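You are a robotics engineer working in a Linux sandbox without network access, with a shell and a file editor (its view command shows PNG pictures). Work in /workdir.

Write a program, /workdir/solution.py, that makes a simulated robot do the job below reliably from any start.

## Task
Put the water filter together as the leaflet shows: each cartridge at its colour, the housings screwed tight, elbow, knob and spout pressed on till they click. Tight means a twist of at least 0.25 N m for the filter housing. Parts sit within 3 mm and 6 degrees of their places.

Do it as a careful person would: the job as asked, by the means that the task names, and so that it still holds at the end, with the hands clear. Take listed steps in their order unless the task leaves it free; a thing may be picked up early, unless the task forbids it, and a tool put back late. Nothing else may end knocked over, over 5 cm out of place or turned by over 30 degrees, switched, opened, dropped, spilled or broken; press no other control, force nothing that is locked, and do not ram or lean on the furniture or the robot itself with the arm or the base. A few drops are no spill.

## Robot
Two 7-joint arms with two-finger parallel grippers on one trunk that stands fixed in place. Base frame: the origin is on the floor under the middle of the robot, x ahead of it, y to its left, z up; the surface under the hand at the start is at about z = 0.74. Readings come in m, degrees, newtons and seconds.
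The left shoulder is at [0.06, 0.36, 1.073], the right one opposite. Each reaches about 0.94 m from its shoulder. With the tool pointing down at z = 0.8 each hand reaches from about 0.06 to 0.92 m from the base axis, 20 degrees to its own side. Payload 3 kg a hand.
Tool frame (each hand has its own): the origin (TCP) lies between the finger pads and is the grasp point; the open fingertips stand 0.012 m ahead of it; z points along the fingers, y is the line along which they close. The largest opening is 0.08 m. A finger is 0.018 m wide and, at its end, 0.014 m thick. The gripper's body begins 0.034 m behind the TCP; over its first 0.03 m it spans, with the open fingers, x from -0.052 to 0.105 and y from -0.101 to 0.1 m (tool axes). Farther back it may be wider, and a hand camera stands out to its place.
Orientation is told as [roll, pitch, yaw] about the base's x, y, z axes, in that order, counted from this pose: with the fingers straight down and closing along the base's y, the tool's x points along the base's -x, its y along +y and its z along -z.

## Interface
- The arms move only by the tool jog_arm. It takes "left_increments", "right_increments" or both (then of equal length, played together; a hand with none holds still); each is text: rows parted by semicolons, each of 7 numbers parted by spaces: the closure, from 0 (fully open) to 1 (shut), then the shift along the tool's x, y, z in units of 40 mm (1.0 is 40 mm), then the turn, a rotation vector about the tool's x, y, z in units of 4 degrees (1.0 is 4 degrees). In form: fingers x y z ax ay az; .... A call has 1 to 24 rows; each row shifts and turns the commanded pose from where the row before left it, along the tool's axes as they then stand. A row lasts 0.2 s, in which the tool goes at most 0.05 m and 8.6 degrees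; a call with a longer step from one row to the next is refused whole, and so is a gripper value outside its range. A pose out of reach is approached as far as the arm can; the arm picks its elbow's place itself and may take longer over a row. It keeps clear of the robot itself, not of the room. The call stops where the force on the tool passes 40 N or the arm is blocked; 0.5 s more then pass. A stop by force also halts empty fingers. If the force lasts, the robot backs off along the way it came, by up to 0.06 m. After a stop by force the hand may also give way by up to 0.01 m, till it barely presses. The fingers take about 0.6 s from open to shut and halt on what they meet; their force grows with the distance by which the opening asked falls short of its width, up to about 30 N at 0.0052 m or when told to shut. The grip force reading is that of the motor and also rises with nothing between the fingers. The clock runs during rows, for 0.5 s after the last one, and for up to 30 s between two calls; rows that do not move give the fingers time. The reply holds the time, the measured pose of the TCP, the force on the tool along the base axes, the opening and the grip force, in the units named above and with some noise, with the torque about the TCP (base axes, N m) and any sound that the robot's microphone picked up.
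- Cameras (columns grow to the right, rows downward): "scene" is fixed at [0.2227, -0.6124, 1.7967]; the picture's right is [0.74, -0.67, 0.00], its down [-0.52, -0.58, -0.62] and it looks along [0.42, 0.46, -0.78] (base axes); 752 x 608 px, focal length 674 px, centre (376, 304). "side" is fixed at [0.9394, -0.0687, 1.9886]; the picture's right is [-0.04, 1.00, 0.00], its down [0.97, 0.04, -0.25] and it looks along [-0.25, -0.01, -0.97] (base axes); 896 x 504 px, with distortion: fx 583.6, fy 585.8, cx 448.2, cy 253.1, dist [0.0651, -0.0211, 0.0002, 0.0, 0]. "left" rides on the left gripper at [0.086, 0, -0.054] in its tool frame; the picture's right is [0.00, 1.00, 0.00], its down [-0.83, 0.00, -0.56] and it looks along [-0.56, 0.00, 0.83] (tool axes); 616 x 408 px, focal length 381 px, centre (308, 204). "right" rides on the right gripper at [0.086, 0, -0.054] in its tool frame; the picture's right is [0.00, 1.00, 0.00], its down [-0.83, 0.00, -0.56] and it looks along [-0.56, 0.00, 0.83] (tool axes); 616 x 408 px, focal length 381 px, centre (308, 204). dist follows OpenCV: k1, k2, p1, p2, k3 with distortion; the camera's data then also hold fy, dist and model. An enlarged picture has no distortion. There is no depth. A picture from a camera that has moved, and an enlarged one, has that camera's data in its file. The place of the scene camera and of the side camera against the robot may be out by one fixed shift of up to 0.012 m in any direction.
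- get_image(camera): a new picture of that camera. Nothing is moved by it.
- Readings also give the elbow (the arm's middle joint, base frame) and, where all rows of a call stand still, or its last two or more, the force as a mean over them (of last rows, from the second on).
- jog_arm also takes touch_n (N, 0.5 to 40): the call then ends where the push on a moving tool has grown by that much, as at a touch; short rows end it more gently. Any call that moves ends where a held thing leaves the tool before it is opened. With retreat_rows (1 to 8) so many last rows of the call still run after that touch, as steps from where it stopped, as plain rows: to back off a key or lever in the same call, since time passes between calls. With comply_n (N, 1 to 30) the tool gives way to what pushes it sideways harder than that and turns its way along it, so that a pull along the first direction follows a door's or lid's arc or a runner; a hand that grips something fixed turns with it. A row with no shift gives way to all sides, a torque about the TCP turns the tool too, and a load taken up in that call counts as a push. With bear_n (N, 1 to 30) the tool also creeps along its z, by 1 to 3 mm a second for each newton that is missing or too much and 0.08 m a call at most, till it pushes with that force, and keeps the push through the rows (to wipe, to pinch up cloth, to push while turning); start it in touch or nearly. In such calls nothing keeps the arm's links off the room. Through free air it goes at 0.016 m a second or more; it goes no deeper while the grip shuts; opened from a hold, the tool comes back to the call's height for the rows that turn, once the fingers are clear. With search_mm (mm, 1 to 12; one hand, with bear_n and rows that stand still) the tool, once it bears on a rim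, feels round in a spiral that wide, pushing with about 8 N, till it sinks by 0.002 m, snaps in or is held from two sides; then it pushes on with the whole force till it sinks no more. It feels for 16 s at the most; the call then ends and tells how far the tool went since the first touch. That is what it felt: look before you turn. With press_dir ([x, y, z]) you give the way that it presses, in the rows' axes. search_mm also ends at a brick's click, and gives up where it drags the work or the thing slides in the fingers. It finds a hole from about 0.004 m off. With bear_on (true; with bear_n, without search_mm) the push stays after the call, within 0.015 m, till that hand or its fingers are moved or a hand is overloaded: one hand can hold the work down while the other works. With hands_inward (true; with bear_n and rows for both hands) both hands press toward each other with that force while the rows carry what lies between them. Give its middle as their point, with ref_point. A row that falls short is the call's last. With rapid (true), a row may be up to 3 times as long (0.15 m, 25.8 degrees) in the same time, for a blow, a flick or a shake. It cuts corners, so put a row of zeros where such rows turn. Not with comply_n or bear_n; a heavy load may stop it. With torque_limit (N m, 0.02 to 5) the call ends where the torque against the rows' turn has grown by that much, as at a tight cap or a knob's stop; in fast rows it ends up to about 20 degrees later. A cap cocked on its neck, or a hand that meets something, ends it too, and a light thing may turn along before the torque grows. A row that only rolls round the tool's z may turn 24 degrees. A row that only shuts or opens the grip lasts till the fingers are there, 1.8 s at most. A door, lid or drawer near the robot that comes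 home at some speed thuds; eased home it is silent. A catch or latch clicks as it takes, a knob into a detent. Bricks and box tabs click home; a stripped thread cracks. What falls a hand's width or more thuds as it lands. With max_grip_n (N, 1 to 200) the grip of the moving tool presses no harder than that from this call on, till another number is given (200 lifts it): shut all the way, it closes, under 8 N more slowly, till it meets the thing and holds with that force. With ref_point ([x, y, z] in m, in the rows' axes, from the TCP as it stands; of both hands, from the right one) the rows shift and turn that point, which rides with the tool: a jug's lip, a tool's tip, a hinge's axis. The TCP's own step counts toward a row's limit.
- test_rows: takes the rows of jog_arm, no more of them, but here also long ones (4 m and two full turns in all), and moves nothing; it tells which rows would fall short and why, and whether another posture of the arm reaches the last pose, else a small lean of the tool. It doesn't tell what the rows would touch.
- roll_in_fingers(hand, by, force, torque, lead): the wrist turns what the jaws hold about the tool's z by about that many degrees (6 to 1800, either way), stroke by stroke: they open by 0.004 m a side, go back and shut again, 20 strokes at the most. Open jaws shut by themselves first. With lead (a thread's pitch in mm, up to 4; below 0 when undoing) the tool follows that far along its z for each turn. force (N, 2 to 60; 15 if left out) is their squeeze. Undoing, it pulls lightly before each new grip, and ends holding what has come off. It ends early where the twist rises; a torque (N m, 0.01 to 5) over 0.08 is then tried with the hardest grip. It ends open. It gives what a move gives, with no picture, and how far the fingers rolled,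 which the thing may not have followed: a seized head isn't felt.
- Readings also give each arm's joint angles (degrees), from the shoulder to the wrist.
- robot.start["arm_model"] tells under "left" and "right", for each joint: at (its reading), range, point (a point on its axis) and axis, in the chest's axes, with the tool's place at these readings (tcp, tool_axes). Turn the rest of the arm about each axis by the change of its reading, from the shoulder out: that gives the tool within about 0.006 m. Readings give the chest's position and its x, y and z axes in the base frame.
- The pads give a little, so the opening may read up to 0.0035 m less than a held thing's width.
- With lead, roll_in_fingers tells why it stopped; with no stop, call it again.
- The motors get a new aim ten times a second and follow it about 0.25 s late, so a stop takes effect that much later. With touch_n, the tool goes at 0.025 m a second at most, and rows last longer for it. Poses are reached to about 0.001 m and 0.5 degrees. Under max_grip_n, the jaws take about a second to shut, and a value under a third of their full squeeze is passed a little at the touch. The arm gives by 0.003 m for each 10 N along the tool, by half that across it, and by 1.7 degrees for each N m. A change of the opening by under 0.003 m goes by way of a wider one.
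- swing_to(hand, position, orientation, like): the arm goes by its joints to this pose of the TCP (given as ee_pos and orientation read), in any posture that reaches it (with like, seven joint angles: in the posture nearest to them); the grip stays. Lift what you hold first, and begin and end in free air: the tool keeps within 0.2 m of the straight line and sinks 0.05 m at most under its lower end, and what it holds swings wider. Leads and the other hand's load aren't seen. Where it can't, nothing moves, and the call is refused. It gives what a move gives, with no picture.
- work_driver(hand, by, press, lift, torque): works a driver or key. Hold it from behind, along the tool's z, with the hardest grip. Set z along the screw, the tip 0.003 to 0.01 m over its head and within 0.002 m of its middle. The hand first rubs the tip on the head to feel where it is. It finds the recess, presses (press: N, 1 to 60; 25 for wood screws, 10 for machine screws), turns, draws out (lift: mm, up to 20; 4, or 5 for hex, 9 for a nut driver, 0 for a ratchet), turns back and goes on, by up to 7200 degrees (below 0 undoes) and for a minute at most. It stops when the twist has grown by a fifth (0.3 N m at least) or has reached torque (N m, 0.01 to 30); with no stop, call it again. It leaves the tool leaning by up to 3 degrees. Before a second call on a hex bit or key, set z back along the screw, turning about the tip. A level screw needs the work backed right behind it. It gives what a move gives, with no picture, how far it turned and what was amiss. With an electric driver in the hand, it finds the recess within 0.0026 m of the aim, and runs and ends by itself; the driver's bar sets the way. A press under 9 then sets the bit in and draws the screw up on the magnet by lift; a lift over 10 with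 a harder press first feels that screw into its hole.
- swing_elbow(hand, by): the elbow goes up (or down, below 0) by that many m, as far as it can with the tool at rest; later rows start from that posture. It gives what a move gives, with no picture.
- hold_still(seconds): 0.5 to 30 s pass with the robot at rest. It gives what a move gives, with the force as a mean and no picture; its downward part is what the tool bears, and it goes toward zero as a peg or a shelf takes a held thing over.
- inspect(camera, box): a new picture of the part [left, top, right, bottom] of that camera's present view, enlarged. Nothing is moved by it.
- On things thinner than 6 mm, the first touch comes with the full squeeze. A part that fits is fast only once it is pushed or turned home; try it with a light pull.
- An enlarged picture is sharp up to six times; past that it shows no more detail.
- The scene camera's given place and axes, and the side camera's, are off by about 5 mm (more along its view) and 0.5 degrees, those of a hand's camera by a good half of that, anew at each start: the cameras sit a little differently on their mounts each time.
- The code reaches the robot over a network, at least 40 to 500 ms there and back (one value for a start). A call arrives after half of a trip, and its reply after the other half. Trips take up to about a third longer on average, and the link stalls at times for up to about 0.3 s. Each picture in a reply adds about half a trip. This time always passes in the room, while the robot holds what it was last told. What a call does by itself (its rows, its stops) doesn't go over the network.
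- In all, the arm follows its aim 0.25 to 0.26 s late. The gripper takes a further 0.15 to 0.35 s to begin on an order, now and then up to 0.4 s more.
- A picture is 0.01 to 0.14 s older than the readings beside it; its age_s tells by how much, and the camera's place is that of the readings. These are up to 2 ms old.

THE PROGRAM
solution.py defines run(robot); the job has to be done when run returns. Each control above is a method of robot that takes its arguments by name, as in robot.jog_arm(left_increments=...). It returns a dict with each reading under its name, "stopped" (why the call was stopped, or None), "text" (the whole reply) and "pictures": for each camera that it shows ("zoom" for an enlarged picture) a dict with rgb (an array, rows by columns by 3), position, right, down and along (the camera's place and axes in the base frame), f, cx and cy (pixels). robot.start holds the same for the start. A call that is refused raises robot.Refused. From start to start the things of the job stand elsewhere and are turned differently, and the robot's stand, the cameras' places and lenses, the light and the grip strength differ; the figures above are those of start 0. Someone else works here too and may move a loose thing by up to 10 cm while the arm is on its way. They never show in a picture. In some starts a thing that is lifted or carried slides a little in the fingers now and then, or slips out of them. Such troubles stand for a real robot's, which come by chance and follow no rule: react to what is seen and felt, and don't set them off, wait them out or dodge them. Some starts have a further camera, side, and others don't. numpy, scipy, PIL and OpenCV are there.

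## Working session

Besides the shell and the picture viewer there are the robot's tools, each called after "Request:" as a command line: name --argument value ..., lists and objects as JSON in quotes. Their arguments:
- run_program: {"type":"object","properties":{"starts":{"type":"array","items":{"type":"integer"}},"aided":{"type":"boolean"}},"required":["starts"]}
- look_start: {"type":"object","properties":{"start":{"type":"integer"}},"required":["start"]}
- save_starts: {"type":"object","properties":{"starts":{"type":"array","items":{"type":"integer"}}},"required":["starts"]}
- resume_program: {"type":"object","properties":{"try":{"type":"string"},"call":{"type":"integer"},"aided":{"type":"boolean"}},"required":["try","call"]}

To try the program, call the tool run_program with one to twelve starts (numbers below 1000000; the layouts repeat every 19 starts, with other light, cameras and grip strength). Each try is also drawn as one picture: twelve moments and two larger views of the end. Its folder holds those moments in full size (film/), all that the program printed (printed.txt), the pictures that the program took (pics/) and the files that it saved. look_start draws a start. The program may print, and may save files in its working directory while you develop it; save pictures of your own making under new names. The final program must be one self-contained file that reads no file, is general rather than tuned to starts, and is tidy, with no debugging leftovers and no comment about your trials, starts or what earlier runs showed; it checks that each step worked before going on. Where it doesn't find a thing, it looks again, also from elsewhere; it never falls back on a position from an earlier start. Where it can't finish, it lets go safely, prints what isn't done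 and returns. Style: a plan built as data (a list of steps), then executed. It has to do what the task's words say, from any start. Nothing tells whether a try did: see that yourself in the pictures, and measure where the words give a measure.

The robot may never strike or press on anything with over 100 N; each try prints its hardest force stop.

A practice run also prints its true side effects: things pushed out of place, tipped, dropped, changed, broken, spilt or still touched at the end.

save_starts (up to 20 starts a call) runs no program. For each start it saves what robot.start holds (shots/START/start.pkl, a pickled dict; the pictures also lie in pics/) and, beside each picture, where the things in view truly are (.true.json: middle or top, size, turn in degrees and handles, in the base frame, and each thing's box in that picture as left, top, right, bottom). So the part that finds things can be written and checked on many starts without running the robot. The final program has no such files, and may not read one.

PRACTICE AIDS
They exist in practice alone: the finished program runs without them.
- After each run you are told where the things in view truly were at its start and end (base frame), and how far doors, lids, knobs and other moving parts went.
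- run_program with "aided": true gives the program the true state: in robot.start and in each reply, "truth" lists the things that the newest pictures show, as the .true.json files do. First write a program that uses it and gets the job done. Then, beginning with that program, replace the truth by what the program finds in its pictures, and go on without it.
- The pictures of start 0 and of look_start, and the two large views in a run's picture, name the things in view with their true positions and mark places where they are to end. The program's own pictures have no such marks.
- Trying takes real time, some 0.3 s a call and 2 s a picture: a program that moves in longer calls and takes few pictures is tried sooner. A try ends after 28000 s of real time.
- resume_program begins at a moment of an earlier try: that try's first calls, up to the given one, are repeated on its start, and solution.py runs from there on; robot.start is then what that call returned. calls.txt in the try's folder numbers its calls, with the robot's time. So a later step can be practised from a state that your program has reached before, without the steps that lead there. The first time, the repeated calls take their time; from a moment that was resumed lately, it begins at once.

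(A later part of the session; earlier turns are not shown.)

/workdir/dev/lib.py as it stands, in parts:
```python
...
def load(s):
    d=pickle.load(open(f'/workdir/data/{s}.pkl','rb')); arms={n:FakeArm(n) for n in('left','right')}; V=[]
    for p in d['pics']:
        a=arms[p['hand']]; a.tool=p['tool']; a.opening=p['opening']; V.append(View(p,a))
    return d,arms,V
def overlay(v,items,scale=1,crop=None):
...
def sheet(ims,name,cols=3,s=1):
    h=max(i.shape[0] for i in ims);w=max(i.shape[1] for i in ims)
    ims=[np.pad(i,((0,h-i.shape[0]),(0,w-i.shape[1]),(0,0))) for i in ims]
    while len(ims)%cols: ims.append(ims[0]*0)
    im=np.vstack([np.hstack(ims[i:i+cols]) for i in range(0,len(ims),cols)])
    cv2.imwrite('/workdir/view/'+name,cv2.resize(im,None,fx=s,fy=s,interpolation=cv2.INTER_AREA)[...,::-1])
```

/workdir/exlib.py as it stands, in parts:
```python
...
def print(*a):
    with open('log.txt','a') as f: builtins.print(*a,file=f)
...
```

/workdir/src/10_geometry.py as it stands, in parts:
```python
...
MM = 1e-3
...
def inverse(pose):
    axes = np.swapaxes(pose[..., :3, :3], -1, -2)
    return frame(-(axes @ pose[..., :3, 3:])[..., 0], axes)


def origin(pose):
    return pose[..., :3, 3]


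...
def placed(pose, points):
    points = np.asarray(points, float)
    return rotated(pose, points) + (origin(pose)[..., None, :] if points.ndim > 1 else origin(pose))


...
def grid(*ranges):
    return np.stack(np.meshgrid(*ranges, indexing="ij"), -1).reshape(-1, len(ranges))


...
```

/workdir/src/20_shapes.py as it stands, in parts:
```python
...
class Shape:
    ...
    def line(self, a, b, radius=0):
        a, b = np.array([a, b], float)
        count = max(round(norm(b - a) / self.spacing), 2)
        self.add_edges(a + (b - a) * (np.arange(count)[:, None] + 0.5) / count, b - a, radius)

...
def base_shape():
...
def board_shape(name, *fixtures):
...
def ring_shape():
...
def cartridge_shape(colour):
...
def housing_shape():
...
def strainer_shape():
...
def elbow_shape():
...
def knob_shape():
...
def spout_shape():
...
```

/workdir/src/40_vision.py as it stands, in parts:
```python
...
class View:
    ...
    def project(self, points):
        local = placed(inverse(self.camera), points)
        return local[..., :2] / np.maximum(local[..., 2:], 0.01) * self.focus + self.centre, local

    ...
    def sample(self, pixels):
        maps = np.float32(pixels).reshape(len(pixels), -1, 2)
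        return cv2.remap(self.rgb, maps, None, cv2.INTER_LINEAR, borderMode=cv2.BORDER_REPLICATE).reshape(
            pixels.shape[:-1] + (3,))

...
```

```bash
cd /workdir/dev; export OMP_NUM_THREADS=1 OPENBLAS_NUM_THREADS=1; (python t_parts.py 0 2 3 4 5 6 8 9 > /tmp/a.txt &  python t_parts.py 10 11 12 14 15 16 17 18 > /tmp/b.txt; wait); cat /tmp/a.txt /tmp/b.txt | grep -v -E "board|blue|black|ring" | sed 's/ [0-9.]*s [0-9.]*s$//; s/  */ /g' | cut -c1-170; grep -h BAD /tmp/a.txt /tmp/b.txt
```

```text
start 0 [(array([0.271, 0.001, 0.132]), [0.42, 0.193, 0.265], -90.0)]
 housing [0.63 0.72 #0 e[ 0 -1 0] t0/0] [0.57 0.79 #4 e[-1 -1 1] t90/90] [0.53 0.73 #1 e[ 0 -1 0] t0/0] next ['0.18 0.75']
 white cartridge [0.69 0.63 #0 e[-1 -1 0] t0/0] next ['0.28 0.97']
 knob [0.77 0.94 #0 e[ 0 -1 0] t2/0] next ['0.31 0.93']
 elbow [0.75 0.88 #0 e[-1 -1 0] t0/0] next []
 strainer [0.74 0.79 #0 e[-1 -1 1] t2/0] next ['0.52 0.00']
 spout [0.50 0.91 #0 e[-3 -4 1] t93/95] next ['0.22 0.99']
start 2 [(array([0.278, 0.008, 0.133]), [0.42, 0.193, 0.265], -91.0)]
 housing [0.57 0.66 #0 e[1 0 0] t0/0] [0.49 0.50 #1 e[ 0 1 -1] t0/0] [0.44 0.56 #2 e[-1 1 0] t2/0] next ['0.17 0.53']
 white cartridge [0.64 0.54 #0 e[-1 0 -1] t0/0] next ['0.24 0.86']
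 knob [0.69 0.77 #3 e[ 0 0 -1] t1/0] next ['0.22 0.97']
 elbow [0.66 0.79 #0 e[0 1 0] t1/0] next []
 strainer [0.60 0.89 #0 e[0 1 1] t4/0] next ['0.35 0.00']
 spout [0.43 0.98 #0 e[ 2 -2 1] t89/90] next ['0.23 0.97']
start 3 [(array([0.272, 0.003, 0.132]), [0.42, 0.193, 0.265], -89.0)]
 housing [0.57 0.70 #1 e[-1 0 1] t0/0] [0.55 0.66 #0 e[-1 -1 0] t0/0] [0.43 0.42 #2 e[0 0 1] t91/90] next ['0.16 0.40']
 white cartridge [0.57 0.57 #0 e[-1 1 -1] t0/0] next ['0.30 0.89']
 knob [0.63 0.89 #1 e[ 0 0 -2] t0/0] next ['0.21 0.97']
 elbow [0.61 0.81 #0 e[-1 -1 1] t1/0] next []
 strainer [0.59 0.60 #0 e[-1 -1 1] t1/0] next ['0.45 0.00']
 spout [0.50 0.97 #0 e[-3 0 3] t95/96] next ['0.32 0.99']
start 4 [(array([ 0.277, -0. , 0.132]), [0.42, 0.193, 0.265], -91.0)]
 housing [0.46 0.51 #1 e[ 1 0 -2] t1/0] [0.45 0.47 #0 e[ 1 0 -1] t91/90] [0.44 0.39 #4 e[-1 3 0] t89/90] next ['0.12 0.49']
 white cartridge [0.61 0.47 #0 e[ 0 0 -2] t1/0] next ['0.33 0.82']
 knob [0.69 0.77 #0 e[ 1 0 -1] t3/0] next ['0.28 0.86']
 elbow [0.68 0.69 #0 e[ 1 1 -1] t0/0] next []
 strainer [0.59 0.90 #0 e[0 1 1] t3/0] next ['0.28 0.00']
 spout [0.42 0.88 #0 e[ 1 -3 -3] t91/95] next ['0.22 0.99']
start 5 [(array([ 0.27 , -0. , 0.133]), [0.42, 0.193, 0.265], -90.0)]
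 housing [0.60 0.69 #0 e[-1 0 -1] t0/0] [0.55 0.52 #2 e[-1 0 0] t1/0] [0.52 0.52 #1 e[ 0 0 -2] t0/0] next ['0.36 0.53']
 white cartridge [0.69 0.41 #0 e[ 0 0 -1] t0/0] next ['0.26 0.97']
 knob [0.64 0.97 #0 e[ 0 0 -2] t25/26] next ['0.22 0.97']
 elbow [0.68 0.77 #0 e[-1 0 -1] t1/0] next []
 strainer [0.63 0.78 #0 e[-1 0 0] t1/0] next ['0.39 0.49']
 spout [0.46 0.99 #0 e[3 1 0] t94/95] next ['0.32 0.98']
start 6 [(array([ 0.277, -0.035, 0.132]), [0.42, 0.193, 0.265], -90.0)]
 housing [0.61 0.80 #0 e[0 1 0] t0/0] [0.51 0.62 #1 e[0 1 0] t0/0] [0.47 0.52 #6 e[-1 1 1] t90/90] next ['0.20 0.72']
 white cartridge [0.59 0.64 #0 e[0 1 0] t0/0] next ['0.30 0.87']
 knob [0.65 0.82 #2 e[ 0 1 -1] t2/0] next ['0.18 0.98']
 elbow [0.64 0.66 #0 e[0 1 0] t1/0] next []
 strainer [0.67 0.94 #0 e[0 0 1] t3/0] next ['0.24 0.00']
 spout [0.47 0.99 #0 e[2 3 2] t94/94] next ['0.17 0.97']
start 8 [(array([ 0.27 , -0. , 0.133]), [0.42, 0.193, 0.265], -90.0)]
 housing [0.59 0.66 #0 e[ 0 0 -1] t0/0] [0.47 0.68 #1 e[ 0 0 -1] t0/0] [0.49 0.64 #2 e[-1 1 -1] t1/0] next ['0.25 0.55']
 white cartridge [0.59 0.86 #0 e[1 0 0] t90/90] next ['0.16 0.75']
 knob [0.60 0.98 #2 e[-1 0 -1] t27/29] next ['0.28 0.95']
 elbow [0.60 0.81 #1 e[-11 8 2] t77/78 BAD] next []
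 strainer [0.59 0.87 #0 e[0 1 1] t3/0] next ['0.37 0.80']
 spout [0.22 0.98 #0 e[ 37 145 -63] t100/0 BAD] next ['0.21 0.97']
start 9 [(array([0.277, 0.009, 0.132]), [0.42, 0.193, 0.265], -90.0)]
 housing [0.63 0.65 #0 e[0 0 0] t0/0] [0.50 0.70 #3 e[-1 0 1] t90/90] [0.42 0.71 #1 e[-1 -1 1] t91/90] next ['0.27 0.64']
 white cartridge [0.66 0.66 #0 e[-1 -1 0] t0/0] next ['0.22 0.88']
 knob [0.72 0.86 #2 e[ 0 -1 -2] t2/0] next ['0.21 0.88']
 elbow [0.74 0.75 #0 e[0 0 0] t0/0] next []
 strainer [0.70 0.87 #0 e[-1 -1 -1] t0/0] next ['0.43 0.82']
 spout [0.46 0.81 #1 e[ 0 -1 -2] t0/0] next ['0.19 0.99']
start 10 [(array([0.27 , 0. , 0.132]), [0.42, 0.193, 0.265], -90.0)]
 housing [0.60 0.68 #0 e[0 0 0] t0/0] [0.47 0.54 #1 e[ 1 -1 0] t1/0] [0.44 0.36 #8 e[1 1 1] t91/90] next ['0.17 0.33']
 white cartridge [0.55 0.62 #0 e[-1 0 0] t90/90] next ['0.25 0.70']
 knob [0.64 0.80 #0 e[ 0 0 -1] t2/0] next ['0.23 0.88']
 elbow [0.62 0.87 #0 e[0 0 0] t1/0] next []
 strainer [0.50 0.89 #1 e[ -63 -757 -2] t81/0 BAD] next ['0.53 0.70']
 spout [0.37 0.85 #0 e[-3 -2 0] t91/95] next ['0.27 0.99']
start 11 [(array([ 0.27 , -0.001, 0.132]), [0.42, 0.193, 0.265], -90.0)]
 housing [0.61 0.65 #0 e[ 1 1 -1] t0/0] [0.61 0.63 #2 e[1 1 0] t0/0] [0.51 0.54 #1 e[ 1 1 -1] t0/0] next ['0.33 0.59']
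 white cartridge [0.67 0.57 #0 e[1 0 0] t0/0] next ['0.30 0.91']
 knob [0.68 0.95 #1 e[ 1 1 -2] t1/0] next ['0.16 0.48']
 elbow [0.73 0.80 #0 e[1 1 0] t0/0] next []
 strainer [0.74 0.76 #0 e[1 1 1] t4/0] next ['0.40 0.00']
 spout [0.52 0.94 #0 e[-2 1 1] t95/96] next ['0.46 0.96']
start 12 [(array([0.275, 0.02 , 0.132]), [0.42, 0.193, 0.265], -90.0)]
 housing [0.67 0.73 #0 e[ 0 0 -1] t0/0] [0.52 0.67 #2 e[0 0 0] t90/90] [0.53 0.50 #1 e[ 0 -1 -1] t0/0] next ['0.32 0.53']
 white cartridge [0.64 0.57 #0 e[0 0 0] t1/0] next ['0.23 0.87']
 knob [0.59 0.99 #0 e[ 0 -1 -1] t32/31] next ['0.29 0.03']
 elbow [0.70 0.70 #0 e[ 0 -1 0] t0/0] next []
 strainer [0.57 0.82 #0 e[-1 0 1] t3/0] next ['0.47 0.00']
 spout [0.57 0.98 #0 e[ 3 -1 1] t93/94] next ['0.20 0.95']
start 14 [(array([ 0.272, -0.002, 0.133]), [0.42, 0.193, 0.265], -91.0)]
 housing [0.63 0.74 #0 e[ 0 1 -1] t0/0] [0.65 0.60 #1 e[ 0 0 -1] t0/0] [0.45 0.41 #2 e[ 0 0 -1] t91/90] next ['0.27 0.37']
 white cartridge [0.64 0.53 #0 e[0 0 0] t0/0] next ['0.27 0.88']
 knob [0.76 0.87 #3 e[ 0 1 -2] t1/0] next ['0.21 0.97']
 elbow [0.69 0.63 #0 e[0 1 0] t89/90] next []
 strainer [0.68 0.93 #0 e[0 0 1] t3/0] next ['0.46 0.00']
 spout [0.54 0.91 #0 e[-3 0 1] t95/95] next ['0.35 0.98']
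start 15 [(array([0.27 , 0. , 0.132]), [0.42, 0.193, 0.265], -90.0)]
 housing [0.64 0.71 #0 e[0 0 0] t0/0] [0.55 0.80 #2 e[0 0 1] t90/90] [0.57 0.59 #1 e[0 1 0] t0/0] next ['0.21 0.94']
 white cartridge [0.68 0.72 #0 e[0 1 0] t0/0] next ['0.21 0.94']
 knob [0.72 0.94 #4 e[ 0 1 -2] t1/0] next ['0.23 0.97']
 elbow [0.70 0.81 #0 e[0 0 0] t1/0] next ['0.25 0.29']
 strainer [0.60 0.62 #0 e[1 0 0] t1/0] next ['0.44 0.00']
 spout [0.30 0.97 #1 e[-53 134 1] t90/89 BAD] next ['0.22 0.99']
start 16 [(array([0.27 , 0. , 0.132]), [0.42, 0.193, 0.265], -90.0)]
 housing [0.52 0.57 #1 e[1 0 2] t1/0] [0.46 0.58 #4 e[1 1 3] t90/90] [0.52 0.44 #0 e[ 1 0 -1] t0/0] next ['0.36 0.41']
 white cartridge [0.64 0.44 #0 e[-1 0 -1] t1/0] next ['0.24 0.97']
 knob [0.64 0.76 #0 e[1 0 0] t3/0] next ['0.18 0.64']
 elbow [0.61 0.77 #0 e[ 0 -1 1] t0/0] next []
 strainer [0.54 0.73 #0 e[1 1 2] t2/0] next ['0.38 0.00']
 spout [0.38 0.95 #0 e[ 0 -3 2] t93/94] next ['0.25 0.99']
start 17 [(array([ 0.275, -0.035, 0.132]), [0.42, 0.193, 0.265], -90.0)]
 housing [0.65 0.60 #1 e[ 1 0 -1] t0/0] [0.61 0.63 #0 e[ 1 0 -1] t0/0] [0.48 0.46 #2 e[1 0 0] t91/90] next ['0.21 0.84']
 white cartridge [0.67 0.68 #0 e[1 0 0] t0/0] next ['0.33 0.96']
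 knob [0.71 0.81 #1 e[ 1 0 -1] t1/0] next ['0.25 0.97']
 elbow [0.74 0.86 #0 e[0 0 0] t0/0] next []
 strainer [0.70 0.63 #0 e[1 0 0] t5/0] next ['0.48 0.00']
 spout [0.56 0.90 #0 e[-2 1 1] t94/94] next ['0.48 0.84']
start 18 [(array([0.27 , 0. , 0.132]), [0.42, 0.193, 0.265], -90.0)]
 housing [0.57 0.67 #0 e[-1 0 0] t0/0] [0.56 0.69 #1 e[-1 0 0] t0/0] [0.48 0.68 #3 e[-1 0 0] t91/90] next ['0.22 0.67']
 white cartridge [0.68 0.50 #0 e[1 0 0] t0/0] next ['0.32 0.85']
 knob [0.72 0.76 #1 e[-1 0 -2] t2/0] next ['0.24 0.92']
 elbow [0.68 0.78 #0 e[0 0 0] t89/90] next []
 strainer [0.68 0.63 #0 e[0 0 0] t1/0] next ['0.33 0.89']
 spout [0.53 0.96 #0 e[ 3 -1 1] t89/90] next ['0.20 0.99']
  elbow             [0.60 0.81 #1 e[-11   8   2] t77/78 BAD] next [] 0.6s 1.6s
  spout             [0.22 0.98 #0 e[ 37 145 -63] t100/0 BAD] next ['0.21 0.97'] 3.1s 2.0s
  strainer          [0.50 0.89 #1 e[ -63 -757   -2] t81/0 BAD] next ['0.53 0.70'] 0.8s 2.0s
  spout             [0.30 0.97 #1 e[-53 134   1] t90/89 BAD] next ['0.22 0.99'] 3.4s 2.6s
```

```bash
cd /workdir/dev; cat > t_show.py <<'E'
from lib import *
cal=pickle.load(open('/workdir/data/cal.pkl','rb'))
SH={s.name:s for s in [base_shape(),board_shape('board'),housing_shape(),ring_shape(),knob_shape(),elbow_shape(),strainer_shape(),spout_shape()]+[cartridge_shape(c) for c in NECKS]}
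ims=[]
for s,name in [(8,'inlet elbow'),(8,'swivel spout'),(15,'swivel spout'),(5,'swivel spout'),(0,'swivel spout')]:
    d,arms,V=load(s); base,l=cal[s]
    for n in arms: arms[n].lens=l[n]
    F=pickle.load(open(f'/workdir/data/found{s}.pkl','rb')); c=np.array([t for t in d['truth'] if t['name']==name][0]['centre'])
    for i in (8,11,12,13,14,15): ims.append(overlay(V[i],[(SH[n],p) for n,p in F if n in name],2,(c,320)))
sheet(ims,'m.png',6)
for s in range(19):
    F=pickle.load(open(f'/workdir/data/found{s}.pkl','rb')); b=max([p for n,p in F if n=='board'],key=lambda p:p[1,3])
    if s<5: print([np.round(1e3*origin(inverse(b)@p),1) for n,p in F if n=='ring'])
    if s==9: b=min([p for n,p in F if n=='board'],key=lambda p:p[1,3]); print('spout',[np.round(1e3*origin(inverse(b)@p),1) for n,p in F if n=='spout'])
E
python t_show.py
```

```text
[array([-95.2, -55.3,  19.3]), array([ 95. , -55.4,  19.6]), array([ -0.2, -56. ,  17.8])]
[array([-95. , -54.9,  19.2]), array([  0.1, -55.1,  19.4]), array([ 94.8, -55.8,  17.3])]
[array([-95.2, -55.2,  19.3]), array([ -0.2, -55.3,  19.6]), array([ 94.5, -55.2,  20.4])]
[array([-94.9, -55.4,  19.5]), array([ -0. , -55.2,  19.6]), array([ 94. , -55. ,  17.7])]
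[array([ -0.7, -55.4,  20. ]), array([-95.5, -55.6,  21.2]), array([ 93.1, -55.3,  18.2])]
spout [array([107.7,  75.2,   8.5])]
```

View /workdir/view/m.png

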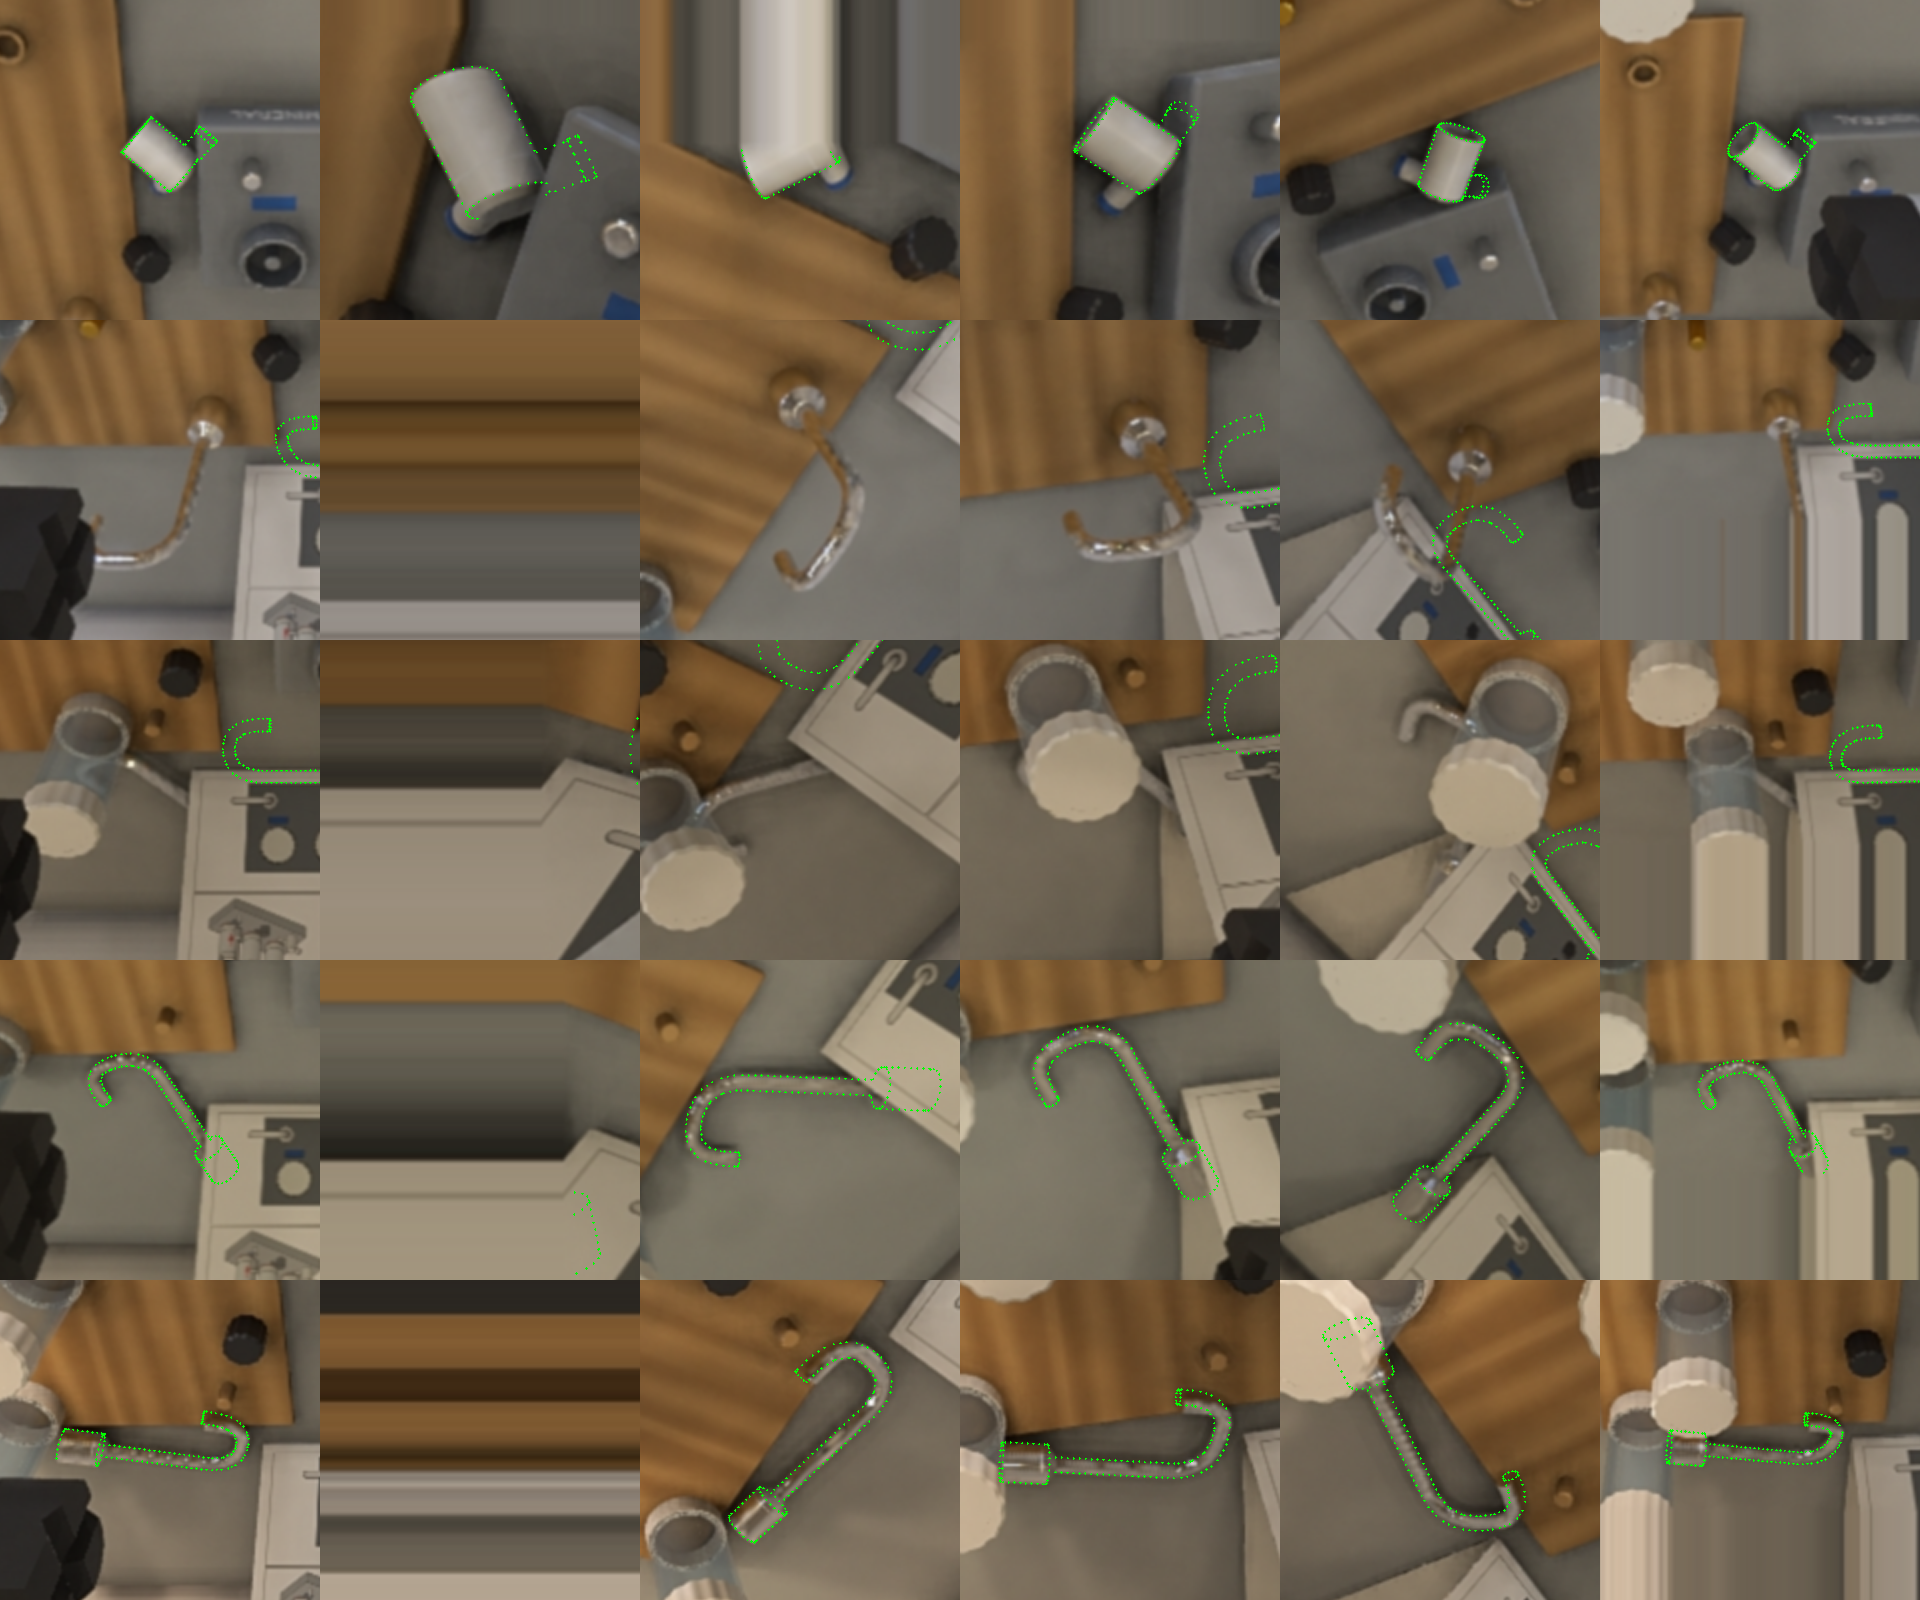

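```bash
cd /workdir/dev; cat > t_show2.py <<'E'
from lib import *
cal=pickle.load(open('/workdir/data/cal.pkl','rb'))
ims=[]
def rect(v,pose,z,ext=170,sc=1.5):
    g=grid(np.arange(-ext,ext,1/sc),np.arange(-ext,ext,1/sc)); P=placed(pose,np.c_[g,np.full(len(g),z)]*MM); n=int(2*ext*sc)
    im=np.clip(v.sample(v.project(P)[0].reshape(n,n,2)),0,255).astype('u1').copy()
    for k in range(-150,151,25):
        cv2.line(im,(int((k+ext)*sc),0),(int((k+ext)*sc),n),(0,255,255) if k else (255,0,0),1); cv2.line(im,(0,int((k+ext)*sc)),(n,int((k+ext)*sc)),(0,255,255) if k else (255,0,0),1)
    return im
for s in (4,):
    d,arms,V=load(s); base,l=cal[s]
    for n in arms: arms[n].lens=l[n]
    F=pickle.load(open(f'/workdir/data/found{s}.pkl','rb')); b=min([p for n,p in F if n=='board'],key=lambda p:p[1,3])
    ims+= [rect(V[12],b,8),rect(V[12],b,20),rect(V[14],b,20)]
d,arms,V=load(15)
for i in (12,14): ims.append(overlay(V[i],[],3,(np.array([.9,-.18,.8]),510)))
im=d['start']['pictures']['scene']; c=np.array([.9,-.18,.8])-im['position']; u=np.array([c@im['right'],c@im['down']])/(c@im['along'])*im['f']+[im['cx'],im['cy']]
ims.append(cv2.resize(cv2.getRectSubPix(im['rgb'],(170,170),tuple(map(float,u))),(510,510),interpolation=cv2.INTER_CUBIC))
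sheet(ims,'m.png',3)
E
python t_show2.py
```

```text
(no output)
```

View /workdir/view/m.png

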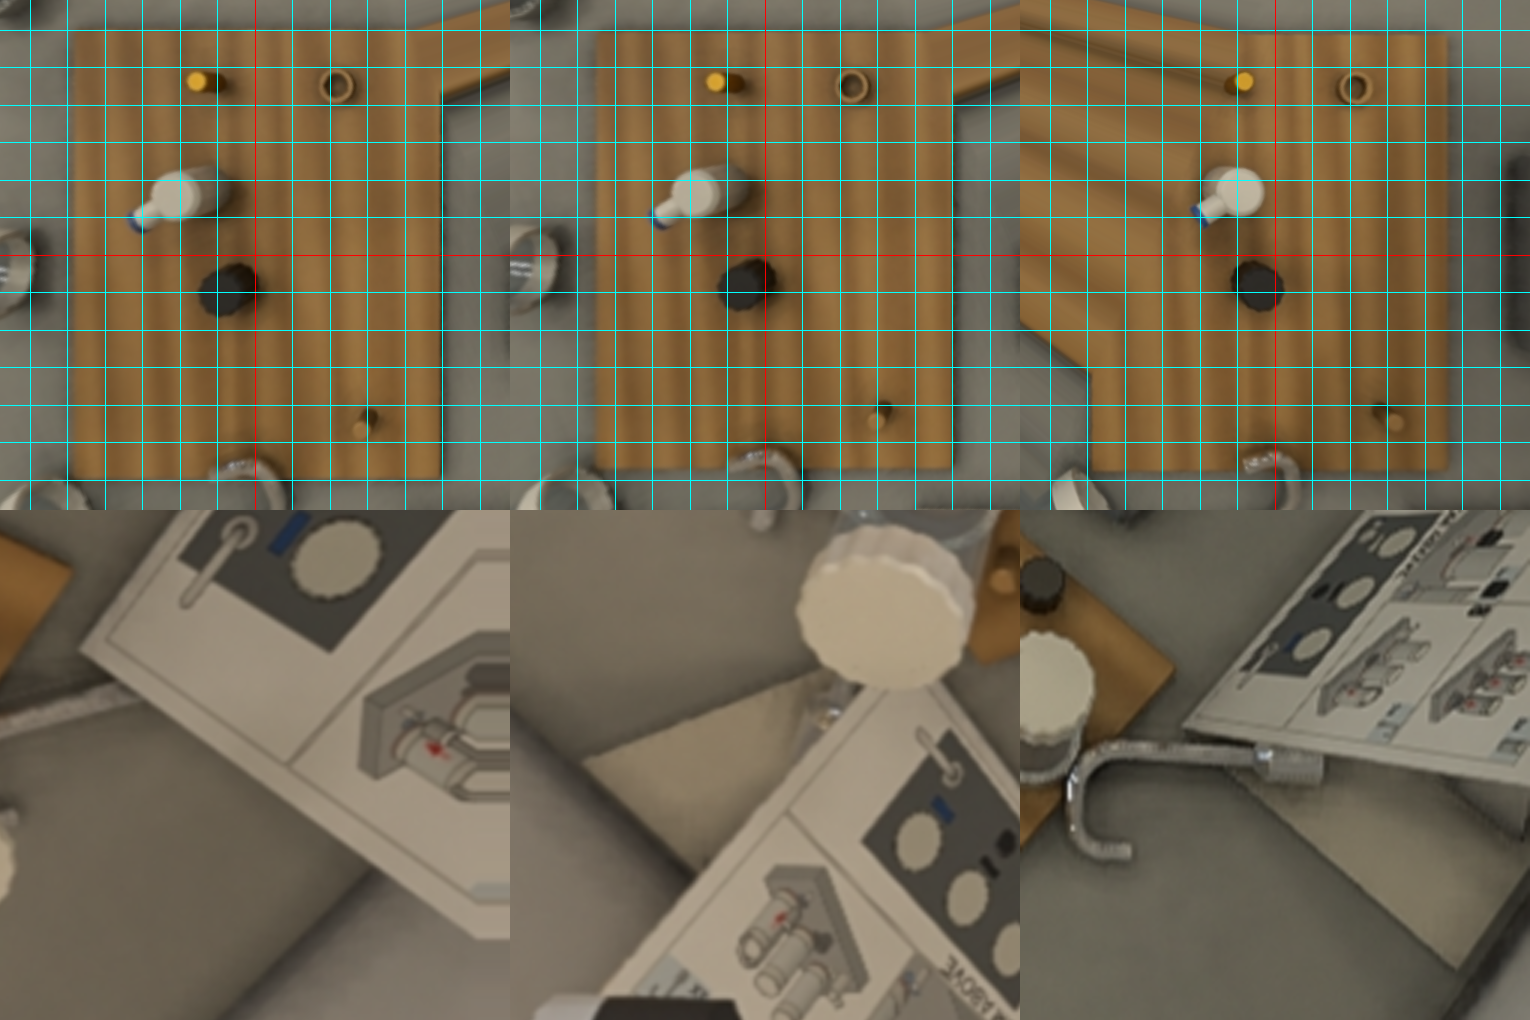

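```bash
cd /workdir; python - <<'E'
import pickle,numpy as np
L=pickle.load(open('runs/004_start12/log.pkl','rb'))
print([(p['box'],p['rgb'].shape,round(p['f']),p['cx'],p['cy']) for p in L[:3]+L[16:18]])
for s in range(19):
    st=pickle.load(open(f'shots/{s}/start.pkl','rb'))
    print(s,[(k,st['pictures'][k]['rgb'].shape[:2],st['pictures'][k]['f'],st['pictures'][k]['cx'],st['pictures'][k].get('dist')) for k in('left','right')]) if s%6==0 or any('dist' in st['pictures'][k] for k in('left','right')) else 0
print(st['arm_model']['left']['range'],st['arm_model']['right']['range']); print([k for k in st])
E
grep -rh -i -A3 "short" runs/00[2-6]*/printed.txt | cut -c1-420 | head -20; grep -rh -i -E "stopped|sound" runs/00[2-6]*/printed.txt | cut -c1-300 | head -12; head -c 600 runs/006_start11/calls.txt
```

```text
[(None, (408, 616, 3), 381, 308.0, 204.0), ([249, 110, 536, 300], (408, 616, 3), 817, 126.6, 201.9), ([72, 110, 359, 300], (408, 616, 3), 817, 506.5, 201.9), ([393, 174, 616, 321], (408, 616, 3), 1052, -234.8, 83.8), ([186, 277, 383, 408], (408, 616, 3), 1186, 381.2, -227.4)]
0 [('left', (408, 616), 380.7, 308.0, None), ('right', (408, 616), 380.7, 308.0, None)]
6 [('left', (408, 616), 380.7, 308.0, None), ('right', (408, 616), 380.7, 308.0, None)]
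12 [('left', (408, 616), 380.7, 308.0, None), ('right', (408, 616), 380.7, 308.0, None)]
18 [('left', (408, 616), 380.7, 308.0, None), ('right', (408, 616), 380.7, 308.0, None)]
[[-164.0, 164.0], [-99.0, 99.0], [-164.0, 164.0], [6.0, 174.0], [-164.0, 164.0], [-33.0, 179.0], [-209.0, 119.0]] [[-164.0, 164.0], [-99.0, 99.0], [-164.0, 164.0], [6.0, 174.0], [-164.0, 164.0], [-33.0, 179.0], [-209.0, 119.0]]
['stopped', 'text', 'time', 'left_ee_pos', 'left_orientation', 'left_wrist_force', 'left_moment', 'left_grip_width', 'left_grip_force', 'left_joint angles', 'left_elbow', 'right_ee_pos', 'right_orientation', 'right_wrist_force', 'right_moment', 'right_grip_width', 'right_grip_force', 'right_joint angles', 'right_elbow', 'chest position', 'chest axes', 'pictures', 'arm_model']
0.5930838584899902 {'stopped': None, 'text': 'left hand would fall short: row 1 (row 1: the arm is stretched; short by 0.476 m and 0.0 degrees; no clear posture reaches the last pose from here)', 'left hand would fall short': 'row 1 (row 1: the arm is stretched; short by 0.476 m and 0.0 degrees; no clear posture reaches the last pose from here)', 'truth': [{'name': 'sealing ring', 'centre': [0.573, 0.385, 0.76], 'siz
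1.43961763381958 time: 5.7
left_ee_pos: [0.4996, 0.4496, 1.1008]
left_orientation: [0.0, 0.0, 0.0]
dict_keys(['stopped', 'text', 'time', 'left_ee_pos', 'left_orientation', 'left_wrist_force', 'left_moment', 'left_grip_width', 'left_grip_force', 'left_joint angles', 'left_elbow', 'right_ee_pos', 'right_orientation', 'right_wrist_force', 'right_moment', 'right_grip_width', 'right_grip_force', 'righ
0.8711512088775635 taken dict_keys(['stopped', 'text', 'taken', 'truth', 'pictures'])
0.5930838584899902 {'stopped': None, 'text': 'left hand would fall short: row 1 (row 1: the arm is stretched; short by 0.476 m and 0.0 degrees; no clear posture reaches the last pose from here)', 'left hand would fall short': 'row 1 (row 1: the arm is stretched; short by 0.476 m and 0.0 degrees; no 
1 1.9 s jog_arm
2 4.4 s jog_arm
3 5.8 s jog_arm
4 6.7 s jog_arm
5 7.7 s jog_arm
6 8.6 s jog_arm
7 8.9 s get_image
8 10.8 s jog_arm
9 12.7 s jog_arm
10 14.0 s jog_arm
11 14.3 s get_image
12 16.6 s jog_arm
13 18.0 s jog_arm
14 18.9 s jog_arm
15 19.2 s get_image
16 19.6 s inspect
17 21.4 s jog_arm
18 21.7 s get_image
19 23.5 s jog_arm
20 24.9 s jog_arm
21 25.1 s get_image
22 28.0 s jog_arm
23 29.4 s jog_arm
24 30.4 s jog_arm
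25 31.4 s jog_arm
26 32.3 s jog_arm
27 32.6 s get_image
28 34.9 s jog_arm
29 36.8 s jog_arm
30 38.0 s jog_arm
31 38.3 s get_image
32 41.2 s jog_arm
33 42.5 s jog_arm
34 43.5 
```

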